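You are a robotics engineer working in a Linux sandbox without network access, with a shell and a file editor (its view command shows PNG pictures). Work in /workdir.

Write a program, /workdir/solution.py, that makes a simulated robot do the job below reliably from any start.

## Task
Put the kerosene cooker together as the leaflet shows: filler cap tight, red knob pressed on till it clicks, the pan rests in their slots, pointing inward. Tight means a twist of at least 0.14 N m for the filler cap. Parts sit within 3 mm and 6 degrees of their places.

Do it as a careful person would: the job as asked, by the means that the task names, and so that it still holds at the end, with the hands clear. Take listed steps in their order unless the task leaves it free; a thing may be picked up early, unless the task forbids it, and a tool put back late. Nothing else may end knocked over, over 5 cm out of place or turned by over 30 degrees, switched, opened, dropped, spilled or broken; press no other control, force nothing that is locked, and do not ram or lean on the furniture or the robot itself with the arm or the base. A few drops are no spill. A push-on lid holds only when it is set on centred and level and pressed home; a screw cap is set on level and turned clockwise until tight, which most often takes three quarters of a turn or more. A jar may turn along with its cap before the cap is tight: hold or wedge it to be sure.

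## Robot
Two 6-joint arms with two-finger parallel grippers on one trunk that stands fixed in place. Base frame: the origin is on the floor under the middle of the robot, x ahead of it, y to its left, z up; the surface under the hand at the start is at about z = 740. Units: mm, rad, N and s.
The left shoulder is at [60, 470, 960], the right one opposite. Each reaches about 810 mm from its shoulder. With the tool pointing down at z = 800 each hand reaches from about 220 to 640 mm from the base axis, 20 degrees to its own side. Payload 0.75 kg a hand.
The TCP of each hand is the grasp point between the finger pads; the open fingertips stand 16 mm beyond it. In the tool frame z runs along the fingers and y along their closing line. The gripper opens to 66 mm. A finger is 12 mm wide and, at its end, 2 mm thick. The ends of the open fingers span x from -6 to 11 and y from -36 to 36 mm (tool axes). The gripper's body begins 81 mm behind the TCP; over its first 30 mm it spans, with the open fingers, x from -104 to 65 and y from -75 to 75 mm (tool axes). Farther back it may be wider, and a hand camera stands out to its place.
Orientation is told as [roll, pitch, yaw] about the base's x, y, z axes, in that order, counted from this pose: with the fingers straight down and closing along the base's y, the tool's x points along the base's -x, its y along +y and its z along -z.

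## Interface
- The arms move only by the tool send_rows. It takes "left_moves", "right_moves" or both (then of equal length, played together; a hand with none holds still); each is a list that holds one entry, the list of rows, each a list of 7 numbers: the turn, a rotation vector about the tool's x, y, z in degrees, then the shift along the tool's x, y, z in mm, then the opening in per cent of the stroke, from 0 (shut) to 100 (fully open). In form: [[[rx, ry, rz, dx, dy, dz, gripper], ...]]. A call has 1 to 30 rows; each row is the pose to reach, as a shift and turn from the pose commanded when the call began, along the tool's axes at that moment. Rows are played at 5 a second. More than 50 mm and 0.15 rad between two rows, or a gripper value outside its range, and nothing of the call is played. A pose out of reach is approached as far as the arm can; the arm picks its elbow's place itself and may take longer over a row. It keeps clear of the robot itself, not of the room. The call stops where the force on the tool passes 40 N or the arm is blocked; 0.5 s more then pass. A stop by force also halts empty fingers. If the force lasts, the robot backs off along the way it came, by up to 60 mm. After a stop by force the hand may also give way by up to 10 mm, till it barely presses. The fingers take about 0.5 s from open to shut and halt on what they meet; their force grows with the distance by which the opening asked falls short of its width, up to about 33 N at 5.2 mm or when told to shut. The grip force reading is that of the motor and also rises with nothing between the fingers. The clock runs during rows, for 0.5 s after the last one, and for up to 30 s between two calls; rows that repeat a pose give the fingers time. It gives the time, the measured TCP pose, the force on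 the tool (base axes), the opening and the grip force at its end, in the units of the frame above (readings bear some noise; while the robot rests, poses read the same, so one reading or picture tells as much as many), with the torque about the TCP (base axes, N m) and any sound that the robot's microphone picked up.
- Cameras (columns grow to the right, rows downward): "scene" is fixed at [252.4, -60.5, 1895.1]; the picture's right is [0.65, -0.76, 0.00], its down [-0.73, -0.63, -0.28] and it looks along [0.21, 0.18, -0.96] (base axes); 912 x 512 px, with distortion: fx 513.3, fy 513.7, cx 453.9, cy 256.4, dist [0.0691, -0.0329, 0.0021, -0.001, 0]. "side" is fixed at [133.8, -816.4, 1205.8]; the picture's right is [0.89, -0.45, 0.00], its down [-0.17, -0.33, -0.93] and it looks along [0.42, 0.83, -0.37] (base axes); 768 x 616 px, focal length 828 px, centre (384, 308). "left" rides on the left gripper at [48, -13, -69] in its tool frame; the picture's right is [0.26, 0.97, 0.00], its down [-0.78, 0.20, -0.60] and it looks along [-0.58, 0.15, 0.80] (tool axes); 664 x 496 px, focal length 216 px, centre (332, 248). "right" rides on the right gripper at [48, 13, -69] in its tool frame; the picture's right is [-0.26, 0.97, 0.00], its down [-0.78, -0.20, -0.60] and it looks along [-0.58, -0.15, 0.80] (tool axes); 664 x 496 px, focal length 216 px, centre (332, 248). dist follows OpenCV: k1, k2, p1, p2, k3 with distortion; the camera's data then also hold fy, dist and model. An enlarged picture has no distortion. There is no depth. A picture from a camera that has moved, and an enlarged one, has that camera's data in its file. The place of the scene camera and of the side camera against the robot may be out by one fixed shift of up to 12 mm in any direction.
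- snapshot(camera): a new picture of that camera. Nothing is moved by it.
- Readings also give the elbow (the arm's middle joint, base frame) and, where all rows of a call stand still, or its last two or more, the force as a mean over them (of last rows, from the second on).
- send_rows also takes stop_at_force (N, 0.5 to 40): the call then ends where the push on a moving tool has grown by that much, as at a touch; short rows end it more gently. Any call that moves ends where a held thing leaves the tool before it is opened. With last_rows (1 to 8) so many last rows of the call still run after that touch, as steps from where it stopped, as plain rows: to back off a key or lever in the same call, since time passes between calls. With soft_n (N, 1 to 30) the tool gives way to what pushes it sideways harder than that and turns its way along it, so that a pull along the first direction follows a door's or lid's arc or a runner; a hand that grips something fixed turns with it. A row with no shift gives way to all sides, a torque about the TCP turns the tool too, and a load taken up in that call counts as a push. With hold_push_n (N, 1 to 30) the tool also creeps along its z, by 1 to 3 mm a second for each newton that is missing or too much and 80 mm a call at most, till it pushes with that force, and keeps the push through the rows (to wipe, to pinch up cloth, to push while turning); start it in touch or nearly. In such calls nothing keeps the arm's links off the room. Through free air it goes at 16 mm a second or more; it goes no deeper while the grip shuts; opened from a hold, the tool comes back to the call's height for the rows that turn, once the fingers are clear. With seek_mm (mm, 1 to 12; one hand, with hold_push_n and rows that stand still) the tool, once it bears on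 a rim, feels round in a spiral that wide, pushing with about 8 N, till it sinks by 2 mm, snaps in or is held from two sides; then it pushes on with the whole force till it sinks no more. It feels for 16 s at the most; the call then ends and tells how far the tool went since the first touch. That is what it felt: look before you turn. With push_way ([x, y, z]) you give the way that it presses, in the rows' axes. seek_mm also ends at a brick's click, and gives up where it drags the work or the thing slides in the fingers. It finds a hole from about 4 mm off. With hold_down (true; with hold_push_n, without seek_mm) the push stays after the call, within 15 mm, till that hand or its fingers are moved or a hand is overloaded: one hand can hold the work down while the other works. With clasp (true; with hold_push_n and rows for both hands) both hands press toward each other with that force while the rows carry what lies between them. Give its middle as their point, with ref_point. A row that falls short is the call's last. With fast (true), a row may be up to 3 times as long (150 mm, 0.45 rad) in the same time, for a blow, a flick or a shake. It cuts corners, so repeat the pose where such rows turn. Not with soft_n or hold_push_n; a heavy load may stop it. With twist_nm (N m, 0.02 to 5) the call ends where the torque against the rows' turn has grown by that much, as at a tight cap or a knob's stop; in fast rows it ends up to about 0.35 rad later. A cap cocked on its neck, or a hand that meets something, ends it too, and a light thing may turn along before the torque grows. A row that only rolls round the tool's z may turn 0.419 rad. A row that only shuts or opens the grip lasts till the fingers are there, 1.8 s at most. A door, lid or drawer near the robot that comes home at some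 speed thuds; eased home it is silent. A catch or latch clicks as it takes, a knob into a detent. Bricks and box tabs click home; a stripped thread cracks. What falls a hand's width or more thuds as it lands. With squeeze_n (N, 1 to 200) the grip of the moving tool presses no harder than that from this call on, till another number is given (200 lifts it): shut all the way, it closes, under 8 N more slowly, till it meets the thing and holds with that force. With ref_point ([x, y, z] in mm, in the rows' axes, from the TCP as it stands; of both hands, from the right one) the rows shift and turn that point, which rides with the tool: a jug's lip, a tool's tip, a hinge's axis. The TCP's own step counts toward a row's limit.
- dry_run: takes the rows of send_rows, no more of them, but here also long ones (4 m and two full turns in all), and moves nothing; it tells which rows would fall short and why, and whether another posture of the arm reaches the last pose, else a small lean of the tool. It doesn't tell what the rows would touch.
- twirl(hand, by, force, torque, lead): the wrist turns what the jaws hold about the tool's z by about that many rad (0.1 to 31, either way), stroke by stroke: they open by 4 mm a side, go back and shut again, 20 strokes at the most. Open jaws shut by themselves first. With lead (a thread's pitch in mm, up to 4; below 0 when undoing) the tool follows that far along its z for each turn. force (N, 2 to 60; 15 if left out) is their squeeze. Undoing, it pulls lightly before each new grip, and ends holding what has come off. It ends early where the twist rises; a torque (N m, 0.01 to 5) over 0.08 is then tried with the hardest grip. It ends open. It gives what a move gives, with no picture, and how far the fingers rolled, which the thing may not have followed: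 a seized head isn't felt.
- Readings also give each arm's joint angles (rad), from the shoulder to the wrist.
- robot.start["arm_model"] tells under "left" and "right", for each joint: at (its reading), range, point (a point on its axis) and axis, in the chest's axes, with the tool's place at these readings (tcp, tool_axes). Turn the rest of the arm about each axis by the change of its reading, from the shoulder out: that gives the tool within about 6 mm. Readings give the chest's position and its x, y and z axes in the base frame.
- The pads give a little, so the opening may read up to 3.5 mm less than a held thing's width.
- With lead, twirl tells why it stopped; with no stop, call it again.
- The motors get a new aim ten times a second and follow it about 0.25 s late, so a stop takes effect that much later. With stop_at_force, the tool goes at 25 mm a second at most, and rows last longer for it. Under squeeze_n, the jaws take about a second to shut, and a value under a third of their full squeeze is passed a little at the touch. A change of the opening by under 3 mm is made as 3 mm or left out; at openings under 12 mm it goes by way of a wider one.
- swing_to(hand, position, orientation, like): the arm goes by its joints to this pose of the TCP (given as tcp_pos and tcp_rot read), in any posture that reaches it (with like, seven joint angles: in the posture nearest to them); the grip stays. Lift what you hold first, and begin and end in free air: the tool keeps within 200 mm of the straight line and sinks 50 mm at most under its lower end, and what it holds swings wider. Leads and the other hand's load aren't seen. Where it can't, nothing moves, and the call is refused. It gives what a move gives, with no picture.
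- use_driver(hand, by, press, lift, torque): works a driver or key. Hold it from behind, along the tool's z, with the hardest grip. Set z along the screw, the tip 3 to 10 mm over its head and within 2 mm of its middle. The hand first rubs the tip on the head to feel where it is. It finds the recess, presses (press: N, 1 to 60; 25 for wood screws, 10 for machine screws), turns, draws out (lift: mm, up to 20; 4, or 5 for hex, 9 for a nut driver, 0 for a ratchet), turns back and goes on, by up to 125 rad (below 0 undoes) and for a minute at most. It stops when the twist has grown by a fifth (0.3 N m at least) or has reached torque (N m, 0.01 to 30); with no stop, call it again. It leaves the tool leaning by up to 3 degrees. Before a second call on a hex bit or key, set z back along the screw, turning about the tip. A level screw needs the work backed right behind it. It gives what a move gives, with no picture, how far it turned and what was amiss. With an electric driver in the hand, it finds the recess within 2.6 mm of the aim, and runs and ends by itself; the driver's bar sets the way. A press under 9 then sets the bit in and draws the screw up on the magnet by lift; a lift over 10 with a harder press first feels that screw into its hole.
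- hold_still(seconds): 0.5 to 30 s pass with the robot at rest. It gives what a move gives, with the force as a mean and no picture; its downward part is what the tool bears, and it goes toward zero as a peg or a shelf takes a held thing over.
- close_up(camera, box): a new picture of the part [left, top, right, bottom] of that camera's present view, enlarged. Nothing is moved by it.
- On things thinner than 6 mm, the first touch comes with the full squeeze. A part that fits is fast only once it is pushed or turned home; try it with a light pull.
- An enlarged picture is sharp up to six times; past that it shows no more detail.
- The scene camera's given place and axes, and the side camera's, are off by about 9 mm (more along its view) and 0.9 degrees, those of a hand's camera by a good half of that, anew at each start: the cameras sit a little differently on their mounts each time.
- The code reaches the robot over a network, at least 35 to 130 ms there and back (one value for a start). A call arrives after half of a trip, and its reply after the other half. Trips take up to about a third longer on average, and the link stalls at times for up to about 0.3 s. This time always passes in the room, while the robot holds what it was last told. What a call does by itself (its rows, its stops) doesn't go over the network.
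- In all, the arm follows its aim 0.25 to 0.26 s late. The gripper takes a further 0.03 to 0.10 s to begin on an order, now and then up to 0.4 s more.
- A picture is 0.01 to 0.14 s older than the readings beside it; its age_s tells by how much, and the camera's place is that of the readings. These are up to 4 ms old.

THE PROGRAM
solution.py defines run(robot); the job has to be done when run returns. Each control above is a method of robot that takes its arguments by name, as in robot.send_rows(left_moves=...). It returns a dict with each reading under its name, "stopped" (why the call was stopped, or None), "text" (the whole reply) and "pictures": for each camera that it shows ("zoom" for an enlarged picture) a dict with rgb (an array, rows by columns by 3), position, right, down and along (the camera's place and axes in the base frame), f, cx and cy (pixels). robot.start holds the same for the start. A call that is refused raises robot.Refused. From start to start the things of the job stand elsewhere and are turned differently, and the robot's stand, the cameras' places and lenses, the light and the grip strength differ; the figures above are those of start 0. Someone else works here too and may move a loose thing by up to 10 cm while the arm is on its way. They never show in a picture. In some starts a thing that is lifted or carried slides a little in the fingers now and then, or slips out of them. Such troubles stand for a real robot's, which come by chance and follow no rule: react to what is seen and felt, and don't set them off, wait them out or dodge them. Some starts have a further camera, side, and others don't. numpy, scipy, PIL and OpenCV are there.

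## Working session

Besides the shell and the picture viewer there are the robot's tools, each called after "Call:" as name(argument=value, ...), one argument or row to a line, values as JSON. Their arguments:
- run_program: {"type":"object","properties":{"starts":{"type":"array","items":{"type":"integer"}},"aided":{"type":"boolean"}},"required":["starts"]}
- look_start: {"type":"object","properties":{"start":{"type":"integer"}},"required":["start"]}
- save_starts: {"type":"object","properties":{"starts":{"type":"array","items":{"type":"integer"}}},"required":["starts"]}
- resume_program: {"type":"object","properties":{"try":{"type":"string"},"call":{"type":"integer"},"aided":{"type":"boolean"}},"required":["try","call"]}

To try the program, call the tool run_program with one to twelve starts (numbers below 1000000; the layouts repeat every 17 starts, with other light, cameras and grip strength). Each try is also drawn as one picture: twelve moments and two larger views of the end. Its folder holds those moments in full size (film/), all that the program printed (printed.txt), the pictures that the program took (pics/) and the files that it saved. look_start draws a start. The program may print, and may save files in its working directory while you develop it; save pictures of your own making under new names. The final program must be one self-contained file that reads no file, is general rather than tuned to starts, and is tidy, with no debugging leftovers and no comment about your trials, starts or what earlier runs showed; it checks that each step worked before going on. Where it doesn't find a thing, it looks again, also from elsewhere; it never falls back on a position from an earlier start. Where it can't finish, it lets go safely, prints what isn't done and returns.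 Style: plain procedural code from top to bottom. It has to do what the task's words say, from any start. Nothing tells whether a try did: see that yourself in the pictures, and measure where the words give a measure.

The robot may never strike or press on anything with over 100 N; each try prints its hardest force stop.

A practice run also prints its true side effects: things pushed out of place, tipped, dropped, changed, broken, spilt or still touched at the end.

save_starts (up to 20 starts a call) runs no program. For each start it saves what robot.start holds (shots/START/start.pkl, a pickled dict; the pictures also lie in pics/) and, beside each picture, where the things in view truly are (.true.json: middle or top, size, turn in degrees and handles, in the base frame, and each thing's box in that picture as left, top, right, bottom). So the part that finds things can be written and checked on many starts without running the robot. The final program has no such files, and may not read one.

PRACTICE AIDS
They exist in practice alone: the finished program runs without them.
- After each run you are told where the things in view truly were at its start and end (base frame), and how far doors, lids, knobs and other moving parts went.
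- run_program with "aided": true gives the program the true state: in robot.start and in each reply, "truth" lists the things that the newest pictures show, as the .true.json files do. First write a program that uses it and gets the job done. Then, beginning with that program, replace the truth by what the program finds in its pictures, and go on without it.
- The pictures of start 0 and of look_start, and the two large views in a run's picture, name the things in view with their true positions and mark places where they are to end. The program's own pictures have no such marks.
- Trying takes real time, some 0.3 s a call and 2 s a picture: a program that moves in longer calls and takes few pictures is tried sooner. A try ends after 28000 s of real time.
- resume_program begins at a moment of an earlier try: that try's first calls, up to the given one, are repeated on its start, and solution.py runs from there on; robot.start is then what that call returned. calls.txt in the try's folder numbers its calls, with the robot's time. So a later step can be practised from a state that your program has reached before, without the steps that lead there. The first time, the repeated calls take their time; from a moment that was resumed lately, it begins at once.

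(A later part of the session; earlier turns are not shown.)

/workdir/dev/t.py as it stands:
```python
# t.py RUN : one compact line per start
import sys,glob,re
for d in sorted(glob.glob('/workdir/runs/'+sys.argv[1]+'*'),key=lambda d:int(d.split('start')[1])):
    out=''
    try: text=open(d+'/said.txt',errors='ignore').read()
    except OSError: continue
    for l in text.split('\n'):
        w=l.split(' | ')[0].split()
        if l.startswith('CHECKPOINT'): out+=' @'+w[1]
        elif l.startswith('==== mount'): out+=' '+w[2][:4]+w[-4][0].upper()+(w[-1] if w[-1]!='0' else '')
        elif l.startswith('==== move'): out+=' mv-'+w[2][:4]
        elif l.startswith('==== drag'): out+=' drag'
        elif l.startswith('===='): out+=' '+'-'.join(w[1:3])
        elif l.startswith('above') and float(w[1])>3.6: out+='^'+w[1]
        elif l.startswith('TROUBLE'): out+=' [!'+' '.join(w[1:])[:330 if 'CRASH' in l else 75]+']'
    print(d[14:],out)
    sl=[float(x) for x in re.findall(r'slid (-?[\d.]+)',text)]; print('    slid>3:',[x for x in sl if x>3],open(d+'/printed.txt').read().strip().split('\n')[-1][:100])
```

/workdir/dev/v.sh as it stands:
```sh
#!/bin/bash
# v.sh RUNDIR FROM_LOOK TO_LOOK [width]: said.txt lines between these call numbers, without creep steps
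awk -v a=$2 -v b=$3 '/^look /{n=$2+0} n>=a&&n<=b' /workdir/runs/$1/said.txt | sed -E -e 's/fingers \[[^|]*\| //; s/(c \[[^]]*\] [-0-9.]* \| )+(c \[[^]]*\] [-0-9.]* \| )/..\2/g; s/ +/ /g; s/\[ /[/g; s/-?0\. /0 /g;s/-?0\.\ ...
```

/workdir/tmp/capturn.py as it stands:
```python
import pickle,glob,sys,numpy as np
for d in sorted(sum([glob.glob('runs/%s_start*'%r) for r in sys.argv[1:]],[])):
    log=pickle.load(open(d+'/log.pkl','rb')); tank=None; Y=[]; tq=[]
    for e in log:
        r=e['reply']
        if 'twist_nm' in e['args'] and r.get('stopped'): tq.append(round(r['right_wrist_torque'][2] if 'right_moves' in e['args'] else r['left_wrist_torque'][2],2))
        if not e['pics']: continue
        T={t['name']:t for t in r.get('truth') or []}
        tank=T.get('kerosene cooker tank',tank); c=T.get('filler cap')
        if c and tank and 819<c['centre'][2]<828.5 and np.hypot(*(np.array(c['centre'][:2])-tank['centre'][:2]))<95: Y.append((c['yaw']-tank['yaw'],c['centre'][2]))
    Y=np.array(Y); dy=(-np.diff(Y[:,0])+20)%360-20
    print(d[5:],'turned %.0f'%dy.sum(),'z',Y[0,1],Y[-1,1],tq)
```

Call:
run_program(
  starts=[143,144,145,146,147,148,149,150,151,152,153,154],
  aided=true,
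)

```text
start 143: the program ran to its end; ended at 861 s after 710 calls; force stops 0; side effects: none; picture: runs/047_start143/film.png
truly, at the start (base frame, mm): kerosene cooker tank middle [486.0, -67.0, 829.0], turned -89.0 degrees; narrow flame sleeve middle [759.0, -264.0, 777.0], turned -142.0 degrees; flame spreader middle [648.0, -388.0, 752.0], turned 80.0 degrees; wide flame sleeve middle [420.0, -257.0, 775.0], turned -107.0 degrees; heat drum middle [497.0, -454.0, 780.0], turned -26.0 degrees; cooker top ring middle [569.0, 235.0, 749.0], turned -22.0 degrees; pan rest middle [419.0, 157.0, 757.0], turned -94.0 degrees; pan rest middle [339.0, 132.0, 757.0], turned -46.0 degrees; pan rest middle [362.0, 371.0, 757.0], turned 140.0 degrees; filler cap middle [515.0, -241.0, 749.0], turned -10.0 degrees; wick lever knob middle [295.0, -202.0, 751.0], turned -179.0 degrees
truly, at the end (base frame, mm): kerosene cooker tank middle [373.0, 40.0, 828.0], turned -90.0 degrees; narrow flame sleeve middle [374.0, 54.0, 856.0], turned -156.0 degrees; flame spreader middle [374.0, 53.0, 899.0], turned 123.0 degrees; wide flame sleeve middle [374.0, 53.0, 854.0], turned -106.0 degrees; heat drum middle [374.0, 53.0, 859.0], turned -70.0 degrees; cooker top ring middle [372.0, 55.0, 914.0], turned 31.0 degrees; pan rest middle [401.0, 107.0, 926.0], turned 61.0 degrees; pan rest middle [402.0, 5.0, 926.0], turned -59.0 degrees; pan rest middle [315.0, 53.0, 926.0], turned -179.0 degrees; filler cap middle [285.0, 54.0, 821.0], turned 111.0 degrees; wick lever knob middle [374.0, -81.0, 813.0], turned -148.0 degrees

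start 144: the program ran to its end; ended at 1196 s after 1006 calls; force stops 0; side effects: none; picture: runs/047_start144/film.png
truly, at the start (base frame, mm): kerosene cooker tank middle [465.0, -121.0, 829.0], turned -179.0 degrees; narrow flame sleeve middle [431.0, -350.0, 777.0], turned 142.0 degrees; flame spreader middle [562.0, -330.0, 752.0], turned 164.0 degrees; wide flame sleeve middle [681.0, -224.0, 775.0], turned 161.0 degrees; heat drum middle [557.0, -511.0, 780.0], turned -104.0 degrees; cooker top ring middle [577.0, 213.0, 749.0], turned 125.0 degrees; pan rest middle [349.0, 72.0, 757.0], turned 116.0 degrees; pan rest middle [335.0, 214.0, 757.0], turned 127.0 degrees; pan rest middle [318.0, 325.0, 757.0], turned -18.0 degrees; filler cap middle [413.0, -490.0, 749.0], turned -109.0 degrees; wick lever knob middle [363.0, -431.0, 751.0], turned 69.0 degrees
truly, at the end (base frame, mm): kerosene cooker tank middle [334.0, 44.0, 828.0], turned 116.0 degrees; narrow flame sleeve middle [340.0, 30.0, 856.0], turned 62.0 degrees; flame spreader middle [339.0, 30.0, 899.0], turned 115.0 degrees; wide flame sleeve middle [339.0, 30.0, 854.0], turned 113.0 degrees; heat drum middle [339.0, 30.0, 859.0], turned 162.0 degrees; cooker top ring middle [339.0, 30.0, 914.0], turned -4.0 degrees; pan rest middle [335.0, -29.0, 926.0], turned -94.0 degrees; pan rest middle [392.0, 57.0, 926.0], turned 26.0 degrees; pan rest middle [290.0, 64.0, 926.0], turned 146.0 degrees; filler cap middle [419.0, 69.0, 821.0], turned -155.0 degrees; wick lever knob middle [282.0, 152.0, 813.0], turned 5.0 degrees
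Setback with the drum: the drum does not go down.

start 145: the program ran to its end; ended at 918 s after 721 calls; force stops 0; side effects: none; picture: runs/047_start145/film.png
truly, at the start (base frame, mm): kerosene cooker tank middle [498.0, 18.0, 829.0], turned 180.0 degrees; narrow flame sleeve middle [451.0, -384.0, 777.0], turned 65.0 degrees; flame spreader middle [283.0, -325.0, 752.0], turned 25.0 degrees; wide flame sleeve middle [552.0, -369.0, 775.0], turned -12.0 degrees; heat drum middle [441.0, -233.0, 780.0], turned -52.0 degrees; cooker top ring middle [487.0, 333.0, 749.0], turned -120.0 degrees; pan rest middle [281.0, 302.0, 757.0], turned -23.0 degrees; pan rest middle [318.0, -92.0, 757.0], turned -82.0 degrees; pan rest middle [283.0, 183.0, 757.0], turned 155.0 degrees; filler cap middle [341.0, -232.0, 749.0], turned -176.0 degrees; wick lever knob middle [374.0, -365.0, 751.0], turned -138.0 degrees
truly, at the end (base frame, mm): kerosene cooker tank middle [339.0, -9.0, 828.0], turned -105.0 degrees; narrow flame sleeve middle [343.0, 5.0, 856.0], turned 126.0 degrees; flame spreader middle [343.0, 4.0, 899.0], turned -81.0 degrees; wide flame sleeve middle [344.0, 5.0, 854.0], turned 34.0 degrees; heat drum middle [344.0, 5.0, 859.0], turned -111.0 degrees; cooker top ring middle [344.0, 4.0, 914.0], turned -105.0 degrees; pan rest middle [286.0, 19.0, 926.0], turned 165.0 degrees; pan rest middle [360.0, -53.0, 926.0], turned -75.0 degrees; pan rest middle [385.0, 46.0, 926.0], turned 45.0 degrees; filler cap middle [258.0, 28.0, 821.0], turned -86.0 degrees; wick lever knob middle [307.0, -125.0, 813.0], turned -76.0 degrees

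start 146: the program ran to its end; ended at 975 s after 773 calls; force stops 0; side effects: none; picture: runs/047_start146/film.png
truly, at the start (base frame, mm): kerosene cooker tank middle [549.0, -51.0, 829.0], turned 6.0 degrees; narrow flame sleeve middle [363.0, -176.0, 777.0], turned -68.0 degrees; flame spreader middle [320.0, -256.0, 752.0], turned 38.0 degrees; wide flame sleeve middle [671.0, -297.0, 775.0], turned 20.0 degrees; heat drum middle [548.0, -284.0, 780.0], turned 59.0 degrees; cooker top ring middle [586.0, 287.0, 749.0], turned -86.0 degrees; pan rest middle [386.0, 299.0, 757.0], turned -55.0 degrees; pan rest middle [306.0, 179.0, 757.0], turned -129.0 degrees; pan rest middle [364.0, 369.0, 757.0], turned 155.0 degrees; filler cap middle [448.0, -298.0, 749.0], turned 8.0 degrees; wick lever knob middle [346.0, -394.0, 751.0], turned 7.0 degrees
truly, at the end (base frame, mm): kerosene cooker tank middle [362.0, 67.0, 828.0], turned -97.0 degrees; narrow flame sleeve middle [364.0, 81.0, 856.0], turned -76.0 degrees; flame spreader middle [363.0, 82.0, 899.0], turned 42.0 degrees; wide flame sleeve middle [364.0, 81.0, 854.0], turned 27.0 degrees; heat drum middle [363.0, 82.0, 859.0], turned -38.0 degrees; cooker top ring middle [365.0, 82.0, 914.0], turned -97.0 degrees; pan rest middle [401.0, 129.0, 926.0], turned 53.0 degrees; pan rest middle [389.0, 26.0, 926.0], turned -67.0 degrees; pan rest middle [306.0, 89.0, 926.0], turned 173.0 degrees; filler cap middle [277.0, 92.0, 821.0], turned 75.0 degrees; wick lever knob middle [348.0, -53.0, 813.0], turned 76.0 degrees
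Setback with the spreader: the spreader is not where it was.
Setback with the rest 3: the ring is not where it was.

start 147: the program ran to its end; ended at 875 s after 700 calls; force stops 0; side effects: none; picture: runs/047_start147/film.png
truly, at the start (base frame, mm): kerosene cooker tank middle [437.0, -16.0, 829.0], turned -90.0 degrees; narrow flame sleeve middle [555.0, -491.0, 777.0], turned -27.0 degrees; flame spreader middle [361.0, -246.0, 752.0], turned 126.0 degrees; wide flame sleeve middle [452.0, -308.0, 775.0], turned -176.0 degrees; heat drum middle [669.0, -270.0, 780.0], turned 174.0 degrees; cooker top ring middle [565.0, 311.0, 749.0], turned 70.0 degrees; pan rest middle [404.0, 273.0, 757.0], turned -57.0 degrees; pan rest middle [617.0, -16.0, 757.0], turned 50.0 degrees; pan rest middle [319.0, 250.0, 757.0], turned 15.0 degrees; filler cap middle [579.0, -338.0, 749.0], turned -170.0 degrees; wick lever knob middle [522.0, -274.0, 751.0], turned -99.0 degrees
truly, at the end (base frame, mm): kerosene cooker tank middle [361.0, 73.0, 828.0], turned -114.0 degrees; narrow flame sleeve middle [367.0, 85.0, 856.0], turned 9.0 degrees; flame spreader middle [367.0, 86.0, 899.0], turned 161.0 degrees; wide flame sleeve middle [367.0, 85.0, 854.0], turned -169.0 degrees; heat drum middle [367.0, 85.0, 859.0], turned -133.0 degrees; cooker top ring middle [367.0, 85.0, 914.0], turned 6.0 degrees; pan rest middle [373.0, 26.0, 926.0], turned -83.0 degrees; pan rest middle [413.0, 119.0, 926.0], turned 37.0 degrees; pan rest middle [313.0, 108.0, 926.0], turned 156.0 degrees; filler cap middle [286.0, 122.0, 821.0], turned -119.0 degrees; wick lever knob middle [312.0, -38.0, 813.0], turned -63.0 degrees

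start 148: the program ran to its end; ended at 1168 s after 923 calls; force stops 0; side effects: none; picture: runs/047_start148/film.png
truly, at the start (base frame, mm): kerosene cooker tank middle [477.0, 12.0, 829.0], turned -99.0 degrees; narrow flame sleeve middle [386.0, -427.0, 777.0], turned 152.0 degrees; flame spreader middle [333.0, -342.0, 752.0], turned 50.0 degrees; wide flame sleeve middle [392.0, -255.0, 775.0], turned 118.0 degrees; heat drum middle [589.0, -283.0, 780.0], turned -60.0 degrees; cooker top ring middle [584.0, 312.0, 749.0], turned -85.0 degrees; pan rest middle [342.0, 219.0, 757.0], turned 76.0 degrees; pan rest middle [310.0, -11.0, 757.0], turned 105.0 degrees; pan rest middle [406.0, 420.0, 757.0], turned 104.0 degrees; filler cap middle [476.0, -319.0, 749.0], turned 70.0 degrees; wick lever knob middle [651.0, -392.0, 751.0], turned 156.0 degrees; cooker leaflet middle [818.0, 158.0, 873.0], turned -90.0 degrees
truly, at the end (base frame, mm): kerosene cooker tank middle [354.0, 47.0, 828.0], turned -103.0 degrees; narrow flame sleeve middle [357.0, 61.0, 856.0], turned 163.0 degrees; flame spreader middle [356.0, 61.0, 899.0], turned 6.0 degrees; wide flame sleeve middle [357.0, 61.0, 854.0], turned 104.0 degrees; heat drum middle [357.0, 61.0, 859.0], turned -164.0 degrees; cooker top ring middle [358.0, 60.0, 914.0], turned -102.0 degrees; pan rest middle [398.0, 103.0, 926.0], turned 47.0 degrees; pan rest middle [376.0, 4.0, 926.0], turned -72.0 degrees; pan rest middle [300.0, 72.0, 926.0], turned 167.0 degrees; filler cap middle [272.0, 82.0, 821.0], turned 152.0 degrees; wick lever knob middle [326.0, -70.0, 813.0], turned 169.0 degrees
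Setback with the ring: the right arm stopped: stopped in row 26 (right hand): the held thing left the tool; the commanded pose is now the measured one.
Setback with the rest 1: the right hand meets something on its way down.

start 149: the program ran to its end; ended at 1052 s after 789 calls; force stops 0; side effects: none; picture: runs/047_start149/film.png
truly, at the start (base frame, mm): kerosene cooker tank middle [420.0, 163.0, 829.0], turned 79.0 degrees; narrow flame sleeve middle [368.0, -84.0, 777.0], turned -107.0 degrees; flame spreader middle [657.0, -241.0, 752.0], turned 122.0 degrees; wide flame sleeve middle [451.0, -77.0, 775.0], turned 102.0 degrees; heat drum middle [590.0, -115.0, 780.0], turned -35.0 degrees; cooker top ring middle [560.0, 487.0, 749.0], turned 88.0 degrees; pan rest middle [634.0, 147.0, 757.0], turned 88.0 degrees; pan rest middle [606.0, 343.0, 757.0], turned -127.0 degrees; pan rest middle [312.0, 421.0, 757.0], turned -166.0 degrees; filler cap middle [345.0, -198.0, 749.0], turned 136.0 degrees; wick lever knob middle [417.0, -162.0, 751.0], turned -47.0 degrees
truly, at the end (base frame, mm): kerosene cooker tank middle [386.0, 174.0, 828.0], turned 80.0 degrees; narrow flame sleeve middle [384.0, 159.0, 856.0], turned 138.0 degrees; flame spreader middle [384.0, 160.0, 899.0], turned 143.0 degrees; wide flame sleeve middle [384.0, 159.0, 854.0], turned 77.0 degrees; heat drum middle [384.0, 160.0, 859.0], turned -2.0 degrees; cooker top ring middle [385.0, 160.0, 914.0], turned 80.0 degrees; pan rest middle [444.0, 150.0, 926.0], turned -10.0 degrees; pan rest middle [347.0, 114.0, 926.0], turned -130.0 degrees; pan rest middle [364.0, 215.0, 926.0], turned 110.0 degrees; filler cap middle [470.0, 145.0, 821.0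], turned 143.0 degrees; wick lever knob middle [407.0, 293.0, 813.0], turned -11.0 degrees

start 150: the program ran to its end; ended at 868 s after 691 calls; force stops 0; side effects: none; picture: runs/047_start150/film.png
truly, at the start (base frame, mm): kerosene cooker tank middle [422.0, -26.0, 829.0], turned -180.0 degrees; narrow flame sleeve middle [273.0, -341.0, 777.0], turned 112.0 degrees; flame spreader middle [471.0, -209.0, 752.0], turned -64.0 degrees; wide flame sleeve middle [387.0, -489.0, 775.0], turned -79.0 degrees; heat drum middle [524.0, -352.0, 780.0], turned 70.0 degrees; cooker top ring middle [490.0, 227.0, 749.0], turned 92.0 degrees; pan rest middle [306.0, 378.0, 757.0], turned 77.0 degrees; pan rest middle [255.0, 205.0, 757.0], turned 8.0 degrees; pan rest middle [337.0, 241.0, 757.0], turned -128.0 degrees; filler cap middle [373.0, -349.0, 749.0], turned -168.0 degrees; wick lever knob middle [672.0, -135.0, 751.0], turned -112.0 degrees
truly, at the end (base frame, mm): kerosene cooker tank middle [331.0, 14.0, 828.0], turned -127.0 degrees; narrow flame sleeve middle [340.0, 25.0, 856.0], turned 132.0 degrees; flame spreader middle [341.0, 24.0, 899.0], turned -55.0 degrees; wide flame sleeve middle [340.0, 25.0, 854.0], turned -26.0 degrees; heat drum middle [341.0, 25.0, 859.0], turned 78.0 degrees; cooker top ring middle [340.0, 24.0, 914.0], turned 113.0 degrees; pan rest middle [333.0, -35.0, 926.0], turned -97.0 degrees; pan rest middle [395.0, 47.0, 926.0], turned 23.0 degrees; pan rest middle [293.0, 60.0, 926.0], turned 143.0 degrees; filler cap middle [270.0, 79.0, 821.0], turned -163.0 degrees; wick lever knob middle [258.0, -82.0, 813.0], turned -14.0 degrees
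Setback with the wide sleeve: the wide sleeve is not where it was.

start 151: the program ran to its end; ended at 1150 s after 825 calls; force stops 0; side effects: none; picture: runs/047_start151/film.png
truly, at the start (base frame, mm): kerosene cooker tank middle [423.0, -32.0, 829.0], turned -88.0 degrees; narrow flame sleeve middle [410.0, -480.0, 777.0], turned -166.0 degrees; flame spreader middle [281.0, -307.0, 752.0], turned -54.0 degrees; wide flame sleeve middle [599.0, -83.0, 775.0], turned -5.0 degrees; heat drum middle [497.0, -309.0, 780.0], turned -62.0 degrees; cooker top ring middle [541.0, 239.0, 749.0], turned -105.0 degrees; pan rest middle [379.0, 190.0, 757.0], turned -148.0 degrees; pan rest middle [261.0, 96.0, 757.0], turned 114.0 degrees; pan rest middle [311.0, 346.0, 757.0], turned 15.0 degrees; filler cap middle [366.0, -289.0, 749.0], turned -179.0 degrees; wick lever knob middle [577.0, -159.0, 751.0], turned -5.0 degrees
truly, at the end (base frame, mm): kerosene cooker tank middle [397.0, 19.0, 828.0], turned -68.0 degrees; narrow flame sleeve middle [392.0, 32.0, 856.0], turned -114.0 degrees; flame spreader middle [392.0, 33.0, 899.0], turned -153.0 degrees; wide flame sleeve middle [393.0, 32.0, 854.0], turned 1.0 degrees; heat drum middle [392.0, 32.0, 859.0], turned -42.0 degrees; cooker top ring middle [393.0, 31.0, 914.0], turned -67.0 degrees; pan rest middle [401.0, 89.0, 926.0], turned 83.0 degrees; pan rest middle [439.0, -4.0, 926.0], turned -37.0 degrees; pan rest middle [339.0, 9.0, 926.0], turned -158.0 degrees; filler cap middle [310.0, 0.0, 821.0], turned -82.0 degrees; wick lever knob middle [441.0, -93.0, 813.0], turned 48.0 degrees
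Setback with the rest 1: the left arm stopped: stopped in row 4 (left hand): the held thing left the tool; the commanded pose is now the measured one.
Setback with the rest 1: the rest 1 cannot be reached.

start 152: the program ran to its end; ended at 1052 s after 879 calls; force stops 0; side effects: none; picture: runs/047_start152/film.png
truly, at the start (base frame, mm): kerosene cooker tank middle [579.0, -34.0, 829.0], turned 7.0 degrees; narrow flame sleeve middle [622.0, -263.0, 777.0], turned -111.0 degrees; flame spreader middle [504.0, -255.0, 752.0], turned -142.0 degrees; wide flame sleeve middle [403.0, -254.0, 775.0], turned -74.0 degrees; heat drum middle [585.0, -467.0, 780.0], turned 106.0 degrees; cooker top ring middle [541.0, 220.0, 749.0], turned -89.0 degrees; pan rest middle [372.0, 81.0, 757.0], turned 40.0 degrees; pan rest middle [539.0, 386.0, 757.0], turned 178.0 degrees; pan rest middle [394.0, 175.0, 757.0], turned 9.0 degrees; filler cap middle [383.0, -76.0, 749.0], turned 54.0 degrees; wick lever knob middle [379.0, -403.0, 751.0], turned -107.0 degrees
truly, at the end (base frame, mm): kerosene cooker tank middle [368.0, 14.0, 828.0], turned -96.0 degrees; narrow flame sleeve middle [370.0, 28.0, 856.0], turned -161.0 degrees; flame spreader middle [370.0, 28.0, 899.0], turned 137.0 degrees; wide flame sleeve middle [370.0, 28.0, 854.0], turned 161.0 degrees; heat drum middle [370.0, 27.0, 859.0], turned 144.0 degrees; cooker top ring middle [371.0, 27.0, 914.0], turned -95.0 degrees; pan rest middle [405.0, 75.0, 926.0], turned 55.0 degrees; pan rest middle [395.0, -26.0, 926.0], turned -65.0 degrees; pan rest middle [313.0, 32.0, 926.0], turned 174.0 degrees; filler cap middle [283.0, 38.0, 821.0], turned 95.0 degrees; wick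 lever knob middle [355.0, -106.0, 813.0], turned 27.0 degrees

start 153: the program ran to its end; ended at 1193 s after 939 calls; force stops 0; side effects: none; picture: runs/047_start153/film.png
truly, at the start (base frame, mm): kerosene cooker tank middle [543.0, 134.0, 829.0], turned -13.0 degrees; narrow flame sleeve middle [411.0, -340.0, 777.0], turned -26.0 degrees; flame spreader middle [727.0, -225.0, 752.0], turned -47.0 degrees; wide flame sleeve middle [490.0, -57.0, 775.0], turned -86.0 degrees; heat drum middle [643.0, -96.0, 780.0], turned -105.0 degrees; cooker top ring middle [567.0, 431.0, 749.0], turned 104.0 degrees; pan rest middle [377.0, 454.0, 757.0], turned 131.0 degrees; pan rest middle [330.0, 83.0, 757.0], turned -164.0 degrees; pan rest middle [308.0, 182.0, 757.0], turned -25.0 degrees; filler cap middle [596.0, -240.0, 749.0], turned -21.0 degrees; wick lever knob middle [386.0, -156.0, 751.0], turned -19.0 degrees; red rice dough middle [485.0, -1025.0, 769.0], turned -90.0 degrees; steel dough disc middle [485.0, -1025.0, 742.0], turned 0.0 degrees
truly, at the end (base frame, mm): kerosene cooker tank middle [360.0, 42.0, 828.0], turned -88.0 degrees; narrow flame sleeve middle [359.0, 56.0, 856.0], turned 22.0 degrees; flame spreader middle [358.0, 57.0, 899.0], turned -44.0 degrees; wide flame sleeve middle [359.0, 56.0, 854.0], turned -113.0 degrees; heat drum middle [359.0, 56.0, 859.0], turned -98.0 degrees; cooker top ring middle [359.0, 57.0, 914.0], turned 32.0 degrees; pan rest middle [300.0, 54.0, 926.0], turned -178.0 degrees; pan rest middle [386.0, 109.0, 926.0], turned 63.0 degrees; pan rest middle [390.0, 8.0, 926.0], turned -58.0 degrees; filler cap middle [272.0, 53.0, 821.0], turned 45.0 degrees; wick lever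 knob middle [365.0, -78.0, 813.0], turned -44.0 degrees

start 154: the program ran to its end; ended at 876 s after 731 calls; force stops 0; side effects: none; picture: runs/047_start154/film.png
truly, at the start (base frame, mm): kerosene cooker tank middle [419.0, -10.0, 829.0], turned 180.0 degrees; narrow flame sleeve middle [428.0, -298.0, 777.0], turned 51.0 degrees; flame spreader middle [534.0, -333.0, 752.0], turned -63.0 degrees; wide flame sleeve middle [645.0, -157.0, 775.0], turned 174.0 degrees; heat drum middle [689.0, -344.0, 780.0], turned 98.0 degrees; cooker top ring middle [537.0, 225.0, 749.0], turned -89.0 degrees; pan rest middle [349.0, 207.0, 757.0], turned -50.0 degrees; pan rest middle [433.0, 407.0, 757.0], turned -140.0 degrees; pan rest middle [399.0, 295.0, 757.0], turned 121.0 degrees; filler cap middle [489.0, -214.0, 749.0], turned 28.0 degrees; wick lever knob middle [350.0, -221.0, 751.0], turned -79.0 degrees
truly, at the end (base frame, mm): kerosene cooker tank middle [347.0, 20.0, 828.0], turned -122.0 degrees; narrow flame sleeve middle [355.0, 32.0, 856.0], turned 95.0 degrees; flame spreader middle [356.0, 31.0, 899.0], turned -4.0 degrees; wide flame sleeve middle [355.0, 32.0, 854.0], turned -158.0 degrees; heat drum middle [355.0, 31.0, 859.0], turned -158.0 degrees; cooker top ring middle [354.0, 33.0, 914.0], turned -121.0 degrees; pan rest middle [304.0, 63.0, 926.0], turned 149.0 degrees; pan rest middle [353.0, -25.0, 926.0], turned -91.0 degrees; pan rest middle [405.0, 62.0, 926.0], turned 29.0 degrees; filler cap middle [280.0, 79.0, 821.0], turned 102.0 degrees; wick lever knob middle [284.0, -82.0, 813.0], turned -65.0 degrees
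```

```bash
cd /workdir; python3 dev/t.py 047; python3 tmp/capturn.py 047
```

```text
047_start143  @0 @27 drag @47 capR @173 knobR @225 narrR48 @275 spreR16 @315 wideR16 @365 drumR @418 mv-rest mv-rest drag @519 ringL @568 restL @618 restL @663 restL16
    slid>3: [] 
047_start144  @0 @30 drag @58 capR @187 knobR @240 narrR @282 spreR @326 wideR32 @371 drumR^6.4^8.3^8.5^12.3^9.6 [!494 the drum does not go down] @494 mv-drum @544 drumR^4.5^4.0^6.5 @673 drag @709 mv-rest drag @772 drag @801 ringL @850 restL @896 restL @947 restL16
    slid>3: [] Setback with the drum: the drum does not go down.
047_start145  @0 @25 mv-rest drag @107 drag @136 capR @265 knobR @318 narrR8 @363 spreR8 @397 wideR8 @443 drumR @505 drag @524 ringL @563 restL @607 restR @658 restL
    slid>3: [] 
047_start146  @0 @28 drag @71 capR @196 knobR @250 narrR16 @296 spreR16 [!301 the spreader is not where it was] @301 @316 spreR16 @352 wideR24 @397 drumR @449 mv-rest drag @515 ringL @561 restL @604 restL @645 restL40 [!662 the ring is not where it was] @662 mv-rest @709 restL16
    slid>3: [] Setback with the rest 3: the ring is not where it was.
047_start147  @0 @29 drag @51 capR @177 knobR @240 narrR8 @279 spreR16 @324 wideR16 @383 drumR24 @430 drag @460 @460 @460 drag @481 ringL @529 restL8 @575 @584 restR48 @631 restL16
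    slid>3: [] 
047_start148  @0 @35 drag @64 drag @92 capR @221 knobR16 @278 narrR @325 spreR @358 wideR8 @399 drumR @459 mv-rest [!480 the right arm stopped: stopped in row 26 (right hand): the held thing l] @480 @500 mv-rest drag @576 ringL @629 mv-rest @667 mv-rest [!677 the right hand meets something on its way down] @677 @690 mv-rest @729 mv-rest @768 restR16 @816 restL @866 restL
    slid>3: [] Setback with the rest 1: the right hand meets something on its way down.
047_start149  @0 @33 drag @53 mv-cap @85 capL @222 mv-knob @259 knobL @314 narrL32 @366 spreR48 @405 wideL40 @463 mv-drum @505 drumL @558 ringL @601 restL @642 restL @697 mv-rest @733 restL
    slid>3: [] 
047_start150  @0 @21 drag @68 capR @199 knobR40 @255 narrR @291 spreR @323 wideR8 [!330 the wide sleeve is not where it was] @330 @340 wideR8 @400 drumR @455 drag @481 ringL @532 restL @575 restL8 @625 restL24
    slid>3: [] Setback with the wide sleeve: the wide sleeve is not where it was.
047_start151  @0 @31 capR @168 knobR16 @220 narrR16 @272 spreR16 @313 wideR32 @364 drumR24 @411 mv-rest drag @477 ringL @529 restL32 [!547 the left arm stopped: stopped in row 4 (left hand): the held thing left] @547 @562 @570 @570 [!570 the rest 1 cannot be reached] @570 @596 mv-rest @632 mv-rest @667 restL @713 restL @766 restL24
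    slid>3: [] Setback with the rest 1: the rest 1 cannot be reached.
047_start152  @0 @35 mv-cap mv-rest drag @141 capR @271 knobR8 @334 knobR8 @406 narrR16 @454 spreR @485 wideR8 @519 drumR @573 drag @595 @595 drag @622 mv-rest drag @682 ringL @722 restL @764 restL @810 restL24
    slid>3: [] 
047_start153  @0 @24 mv-rest mv-rest drag @127 mv-rest drag @192 drag @210 mv-wide mv-rest drag @306 capR @434 knobR @495 narrR16 @540 spreR40 @583 wideR16 @631 drumR32 @711 drag @739 ringL @786 restL @834 restR24 @885 restL
    slid>3: [] 
047_start154  @0 @28 drag @51 drag @72 capR @212 knobR @266 narrR @312 spreR8 @350 wideR32 @397 drumR24 @455 drag @475 mv-rest drag @544 ringL @583 restL @627 restL @672 restL24
    slid>3: [] 
047_start143 turned 1079 z 827.0 821.0 [-0.36, -0.3]
047_start144 turned 1077 z 827.0 821.0 [-0.35, -0.36]
047_start145 turned 1081 z 827.0 821.0 [-0.33, -0.35]
047_start146 turned 1079 z 827.0 821.0 [-0.34, -0.18]
047_start147 turned 1080 z 827.0 821.0 [-0.29, -0.26]
047_start148 turned 1080 z 827.0 821.0 [-0.4, -0.37]
047_start149 turned 1079 z 827.0 821.0 [-0.29, -0.25]
047_start150 turned 1079 z 827.0 821.0 [-0.19, -0.33]
047_start151 turned 1081 z 827.0 821.0 [-0.19, -0.36]
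047_start152 turned 1081 z 827.0 821.0 [-0.36, -0.38]
047_start153 turned 1077 z 827.0 821.0 [-0.34, -0.36]
047_start154 turned 1080 z 827.0 821.0 [-0.28, -0.25]
```

```bash
cd /workdir; dev/v.sh 047_start144 371 675 300
```

```text
look 371 | drum 5 0.58 161 [-0.3 -0.2 0 -0.3 0.6 -0.9] | tank 5 0.62 2625 [0.1 0 0 0.5 -0.6 0.6] | measure 0.71 521 [0.2 1.3 0 0.9 0.3 -0.5] | 
SEATED wide sleeve 1 [0.2 1.3 0 0.9 0.3 -0.5] | 
CHECKPOINT 371 | 
drag total -0.6 0 | 
==== mount drum right 2.0 tilt 0 | 
look 374 | tank 10 0.00 0 [0 0 0 0 0 0] | drum 1 0.88 911 [0.4 -0.5 0 2.4 -0.7 1.1] | 
look 376 | tank 10 0.00 0 [0 0 0 0 0 0] | drum 1 0.90 964 [0 0 0 -0.7 0.1 -1.1] | miss [-0.9 -1.6 1. ] 0.3 | 
look 381 | tank 10 0.00 0 [0 0 0 0 0 0] | drum 1 0.87 715 [0.2 0.3 0 0.3 -0.5 0.7] | miss [-0.9 -1.4 0.1] 0.4 | 
look 384 | tank 10 0.00 0 [0 0 0 0 0 0] | drum 1 0.89 692 [0.1 0.1 0 0.3 0.1 0.2] | miss [0 0.4 -0.5] 0.2 | width 2.7 | 
look 387 | grip 0.81 0.81 [-0.3 0 0.6 -0.4 0.2 0.1] | tank 10 0.00 0 [0 0 0 0 0 0] | 
look 389 | grip 0.79 0.83 [0.1 0 0 0 0 0 ] | tank 10 0.00 0 [0 0 0 0 0 0] | slid 0.6 | 
look 391 | grip 0.80 0.80 [0 0 0 0 0 0] | tank 10 0.00 0 [0 0 0 0 0 0] | slid 0.6 | 
look 393 | grip 0.49 0.63 [0.8 -0.6 -0.7 0 -0.1 -3.6] | free 0.77 0.75 [-0.1 -0.1 0 0 0 0 ] | ring 4 0.00 0 [0 0 0 0 0 0] | tank 6 0.57 2370 [-0.2 0.2 0 0.3 -0.6 0.7] | 
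look 396 | grip 0.67 0.73 [0 -0.2 -0.6 -0.1 -0.7 -1.2] | ring 4 0.00 0 [0 0 0 0 0 0] | tank 6 0.62 2326 [0 -0.1 -0.3 -0.2 -0.1 0 ] | miss [1.1 2.3 -2.2] 0.5 | 
look 398 | grip 0.75 0.68 [0 0 0 0 0 0] | ring 4 0.00 0 [0 0 0 0 0 0] | tank 6 0.62 2517 [0 0 0 0.3 -0.3 0.2] | miss [-0.3 0 -2. ] 0.2 | 
look 401 | grip 0.71 0.68 [0.2 0.2 0 0 0 0.1] | ring 4 0.00 0 [0 0 0 0 0 0] | tank 6 0.69 1494 [0.1 0.1 0 -0.5 0.5 -0.7] | miss [0.6 1.1 2.1] 0.3 | 
look 404 | grip 0.69 0.69 [0 0 0 0 0 0] | ring 4 0.00 0 [0 0 0 0 0 0] | tank 6 0.72 1619 [0 0.1 0.1 0.1 0.1 0 ] | miss [0.5 0.8 1.9] 0.4 | ..c [-0.4 -0.1 -1.3] 7.5 | 
look 418 | grip 0.62 0.74 [1.2 -0.5 -0.1 -0.1 0 -6. ] | ring 4 0.00 0 [0 0 0 0 0 0] | tank 6 0.62 1614 [0 0 0 -0.3 -0.1 0 ] | 
above 6.4 [([466.0, -185.0, 859.0], -96.0, 0, [819.0, 900.0])] | 
look 421 | grip 0.67 0.70 [0.2 -0.1 0 0 0 0 ] | ring 4 0.00 0 [0 0 0 0 0 0] | tank 6 0.64 1787 [0.1 0 0 0.8 -0.4 0.4] | miss [-1.7 -0.6 -1. ] 0.2 | 
look 423 | grip 0.67 0.75 [-0.2 -0.2 0 0 0.1 0 ] | ring 4 0.00 0 [0 0 0 0 0 0] | tank 6 0.60 1731 [0 0 0 -0.8 0.9 -0.3] | miss [0.3 -0.8 -0.6] 0.6 | ..c [-1.4 1. -7.7] 6.2 | 
look 439 | grip 0.71 0.76 [0.2 -0.1 0.2 -0.1 0 0 ] | ring 4 0.00 0 [0 0 0 0 0 0] | tank 6 0.44 1741 [0 -0.1 -0.1 0.4 -0.3 0.7] | 
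above 8.3 [([465.0, -185.0, 860.0], -97.0, 1, [819.0, 901.0])] | 
look 442 | grip 0.72 0.71 [-0.1 0 -0.1 0.1 0 0 ] | ring 4 0.00 0 [0 0 0 0 0 0] | tank 6 0.53 1785 [-0.1 -0.2 0.5 1.2 -0.3 0.7] | miss [0.4 -0.1 1.6] 0.8 | ..c [0.1 0.4 -8.9] 11.5 | 
look 457 | grip 0.69 0.71 [0.2 -0.2 -0.1 0.1 0 0 ] | ring 4 0.00 0 [0 0 0 0 0 0] | tank 6 0.55 1789 [0 0 -0.3 -0.8 -0.3 -0.3] | 
above 8.5 [([466.0, -185.0, 860.0], -97.0, 1, [819.0, 901.0])] | 
look 459 | grip 0.69 0.71 [0 0 0.1 -0.1 0 -0.1] | ring 4 0.00 0 [0 0 0 0 0 0] | tank 6 0.59 1785 [0 -0.1 0.1 0.1 0.2 0.2] | miss [1. 0.4 1.5] 0.1 | ..c [-0.7 1.2 -10.9] 7.8 | 
look 478 | grip 0.61 0.70 [-2. -0.1 -0.3 0.3 0.3 -0.9] | ring 4 0.00 0 [0 0 0 0 0 0] | tank 6 0.62 1854 [0 0.1 0 -0.8 0.9 -1.2] | 
above 12.3 [([465.0, -183.0, 864.0], -96.0, 4, [821.0, 908.0])] | 
look 482 | grip 0.69 0.69 [0.3 0.7 0.2 -0.1 -0.1 0 ] | ring 4 0.00 0 [0 0 0 0 0 0] | tank 6 0.66 1561 [0 0.1 -0.1 0.2 -0.3 -0.1] | miss [0.3 -1.3 -1.2] 0.8 | ..c [-0.7 -1.1 -8.4] 7.9 | 
look 494 | grip 0.67 0.55 [0.1 0.2 0 0 0 0 ] | ring 4 0.00 0 [0 0 0 0 0 0] | tank 6 0.54 1718 [0 -0.1 0.1 0.5 -0.3 1.3] | 
above 9.6 [([466.0, -185.0, 859.0], -96.0, 0, [819.0, 900.0])] | 
TROUBLE 494 the drum does not go down | 
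CHECKPOINT 494 | 
==== move drum drum right [520 -378.] 2.6 lean 0 tilt 0 | 
look 497 | grip 0.36 0.80 [0 -0.1 0.2 -0.2 0.6 8.2] | tank 10 0.00 0 [0 0 0 0 0 0] | 
look 500 | grip 0.83 0.78 [-0.1 -0.1 0 0 0 0 ] | tank 10 0.00 0 [0 0 0 0 0 0] | miss [-0.1 -2.2 0.9] 0.4 | ..c [-1.7 -0.7 -2.1] 7.3 | 
look 527 | tank 10 0.66 67 [0 0 -0.1 0.5 0.3 -0.1] | drum 1 0.84 972 [0.6 -0.1 0 -0.1 0.1 -0.3] | 
tank 0.65 | 
look 541 | drum 5 0.65 699 [-0.5 -0.1 0 -0.5 0.6 0 ] | tank 5 0.70 3049 [-0.1 0 0.2 0.6 -1.3 -0.2] | measure 0.56 282 [0.1 -0.3 0 -0.9 0 1.6] | 
SEATED spreader 1.5 [0.1 -0.3 0 -0.9 0 1.6] | 
look 544 | drum 5 0.63 663 [-0.2 0.1 -0.1 0.5 0.4 0.5] | tank 5 0.69 2183 [0 -0.1 0.2 0.8 -0.6 1. ] | measure 0.53 252 [0.2 0.7 0 0.3 0.1 0.3] | 
SEATED wide sleeve 1.5 [0.2 0.7 0 0.3 0.1 0.3] | 
CHECKPOINT 544 | 
drag total -0.6 0 | 
look 547 | tank 10 0.70 616 [-0.3 0 -0.1 -0.3 0 -0.6] | 
look 550 | tank 10 0.58 596 [-0.1 0 -0.3 -1.3 1.5 0.3] | 
INSPECT drum drum 0.69 [0 0 0 0.1 1.1 -1.5] lean 0 [('drum', 0, 515), ('lying drum', 12, 0), ('lying drum', 4, -2), ('lying drum', 11, -9)] | 
==== mount drum right 2.0 tilt 0 | 
look 553 | tank 10 0.66 269 [0 0.2 -0.1 0.9 -0.4 0 ] | drum 1 0.80 967 [0.3 -0.2 0.1 0.7 0.7 0.8] | 
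look 555 | tank 10 0.56 81 [-0.1 0 0.1 -0.8 0.8 -0.8] | drum 1 0.83 951 [0.1 -0.2 0 0.1 -0.5 -0.2] | miss [-0.3 -0.8 0.3] 0.2 | 
look 558 | tank 10 0.00 0 [0 0 0 0 0 0] | drum 1 0.85 712 [0.3 0.3 0 -0.4 0 0.8] | miss [0.2 -0.5 1.6] 0.4 | width 2.5 | 
look 561 | grip 0.83 0.75 [-0.3 0 -0.6 0.4 0.2 0.4] | tank 10 0.00 0 [0 0 0 0 0 0] | 
look 563 | grip 0.82 0.83 [0.2 0.1 0 0 0 0.1] | tank 10 0.57 121 [-0.3 0 0.1 -0.1 1.7 -0.6] | slid -1.0 | 
look 565 | grip 0.85 0.86 [0 0 0 0 0 0] | tank 10 0.52 241 [0 0.1 -0.1 0.2 0 0.1] | slid -1.0 | 
look 567 | grip 0.51 0.70 [0.4 -0.5 0.2 0.4 -0.8 -4.8] | ring 4 0.00 0 [0 0 0 0 0 0] | tank 6 0.68 2416 [-0.1 0 -0.1 -2. -1. 0.5] | 
look 570 | grip 0.67 0.70 [0 0 0 0 0 0.1] | ring 4 0.00 0 [0 0 0 0 0 0] | tank 6 0.67 2449 [0.1 0.1 0 0 0.3 0.2] | miss [0.4 1.3 -1. ] 0.3 | 
look 573 | grip 0.71 0.56 [0 0 0 0 0 0.1] | ring 4 0.00 0 [0 0 0 0 0 0] | tank 6 0.67 1686 [0.1 -0.1 0.1 0.4 0.6 -0.5] | miss [-0.2 0.2 0.4] 0.2 | ..c [-0.4 -0.1 -4.4] 10.5 | 
look 584 | grip 0.74 0.68 [0.1 -0.1 0 0 0 0.1] | ring 4 0.00 0 [0 0 0 0 0 0] | tank 6 0.69 1648 [0.1 0 0 -0.1 0.5 0.3] | 
above 4.5 [([465.0, -185.0, 860.0], -126.0, 1, [819.0, 901.0])] | 
look 588 | grip 0.64 0.64 [0.2 0.4 -0.1 0.1 -0.1 0 ] | free 0.72 0.83 [-0.3 1.3 0.3 0.2 0.6 4.5] | ring 4 0.00 0 [0 0 0 0 0 0] | tank 6 0.71 1573 [0 0 0.1 0.1 -0.4 -0.1] | miss [1.4 -1.1 4.5] 1.2 | 
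look 591 | grip 0.49 0.66 [0.6 0.4 -0.2 0.3 -0.7 -5.5] | ring 4 0.00 0 [0 0 0 0 0 0] | tank 6 0.71 1513 [0 0.1 -0.1 0.2 0.4 0 ] | miss [0.8 1.2 -4.4] 0.9 | 
look 594 | grip 0.63 0.65 [0.1 0.6 0 0 -0.1 0 ] | free 0.65 0.82 [-0.7 -0.9 0.6 -0.2 0.7 5.8] | ring 4 0.00 0 [0 0 0 0 0 0] | tank 6 0.76 1859 [0.1 -0.1 0.1 -0.3 -0.1 0.3] | miss [-2.4 -2.2 5. ] 1.5 | 
look 596 | grip 0.51 0.63 [0.7 -0.3 -0.4 0.1 -0.6 -4.6] | free 0.85 0.84 [0 -0.1 0 0 0 0 ] | ring 4 0.00 0 [0 0 0 0 0 0] | tank 6 0.71 1517 [0 0 -0.1 0.3 0.1 0 ] | miss [0 1. -0.4] 0.2 | ..c [-0.2 0.8 -0.1] 3.2 | 
look 611 | grip 0.62 0.77 [-0.2 2.4 -0.4 0 -0.5 -4.1] | ring 4 0.00 0 [0 0 0 0 0 0] | tank 6 0.69 1335 [0 0.1 0 -0.2 -0.3 -0.4] | 
above 4.0 [([464.0, -185.0, 859.0], -126.0, 1, [819.0, 900.0])] | 
look 617 | grip 0.68 0.75 [0 -2.6 0.4 -0.5 -0.2 0.3] | ring 4 0.00 0 [0 0 0 0 0 0] | tank 6 0.76 1954 [0 0 0 0 0.1 0.3] | miss [-3.5 1.2 -1.4] 2.8 | 
look 620 | grip 0.64 0.67 [-0.2 0 -0.4 0.3 0.1 0 ] | free 0.75 0.78 [0.2 0 0 0 0 0 ] | ring 4 0.00 0 [0 0 0 0 0 0] | tank 6 0.68 1811 [0.1 0 0 0.1 0.1 -0.1] | miss [0.5 -0.2 -0.1] 0.2 | ..c [-0.3 -0.6 -3.8] 7.3 | 
look 637 | grip 0.64 0.72 [1.4 -0.5 -0.7 0.4 0 -3.8] | ring 4 0.00 0 [0 0 0 0 0 0] | tank 6 0.66 1715 [0 0 0 -0.2 0.5 0 ] | 
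above 6.5 [([466.0, -185.0, 859.0], -125.0, 0, [819.0, 899.0])] | 
look 640 | grip 0.66 0.69 [-0.2 0 0.2 -0.1 0 0 ] | ring 4 0.00 0 [0 0 0 0 0 0] | tank 6 0.79 1883 [0 0 0 0.3 -0.4 0.2] | miss [0.1 -0.3 0.3] 0.5 | ..c [-1.1 2.7 -9.3] 8.2 | 
look 660 | grip 0.58 0.57 [-0.1 0.3 -0.8 0.6 -0.1 0 ] | free 0.55 0.78 [-1.1 1.2 -0.3 0.5 0 6.4] | ring 4 0.00 0 [0 0 0 0 0 0] | tank 6 0.65 1782 [0 0 0 -0.3 0.5 -0.3] | 
above 3.5 [] | 
look 664 | ring 4 0.00 0 [0 0 0 0 0 0] | tank 6 0.62 2015 [0 0 0 0.3 -0.7 0.4] | measure 0.66 682 [0.4 0.1 0 0 -0.8 -1.1] | 
SEATED drum 1 [0.4 0.1 0 0 -0.8 -1.1] | 
look 667 | ring 4 0.78 237 [0 -0.2 -0.2 -0.9 0.1 0 ] | tank 6 0.65 3231 [-0.1 0.2 -0.2 0.4 0.4 0.5] | measure 0.74 297 [-0.3 -0.8 0 -0.8 -0.3 2.9] | 
SEATED spreader 1.5 [-0.3 -0.8 0 -0.8 -0.3 2.9] | 
look 670 | ring 4 0.71 287 [-0.1 0.1 0 0.2 0.1 0 ] | tank 6 0.69 2344 [0 0.1 0 0.3 -0.1 0.6] | measure 0.67 225 [-0.1 -0.6 0 -0.4 0.1 -1.2] | 
SEATED wide sleeve 1.5 [-0.1 -0.6 0 -0.4 0.1 -1.2] | 
look 673 | ring 4 0.75 293 [0 -0.1 0 -0.2 0 0 ] | tank 6 0.67 2121 [0 -0.1 0.1 0.6 0 0.6] | measure 0.73 460 [0.6 -0.5 0 0.1 0.2 0.1] | 
SEATED drum 1.5 [0.6 -0.5 0 0.1 0.2 0.1] | 
CHECKPOINT 673 | 
drag total 4.7 5332 | 
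==== drag right (-20+128j) [403.6 -108. ] | 
```

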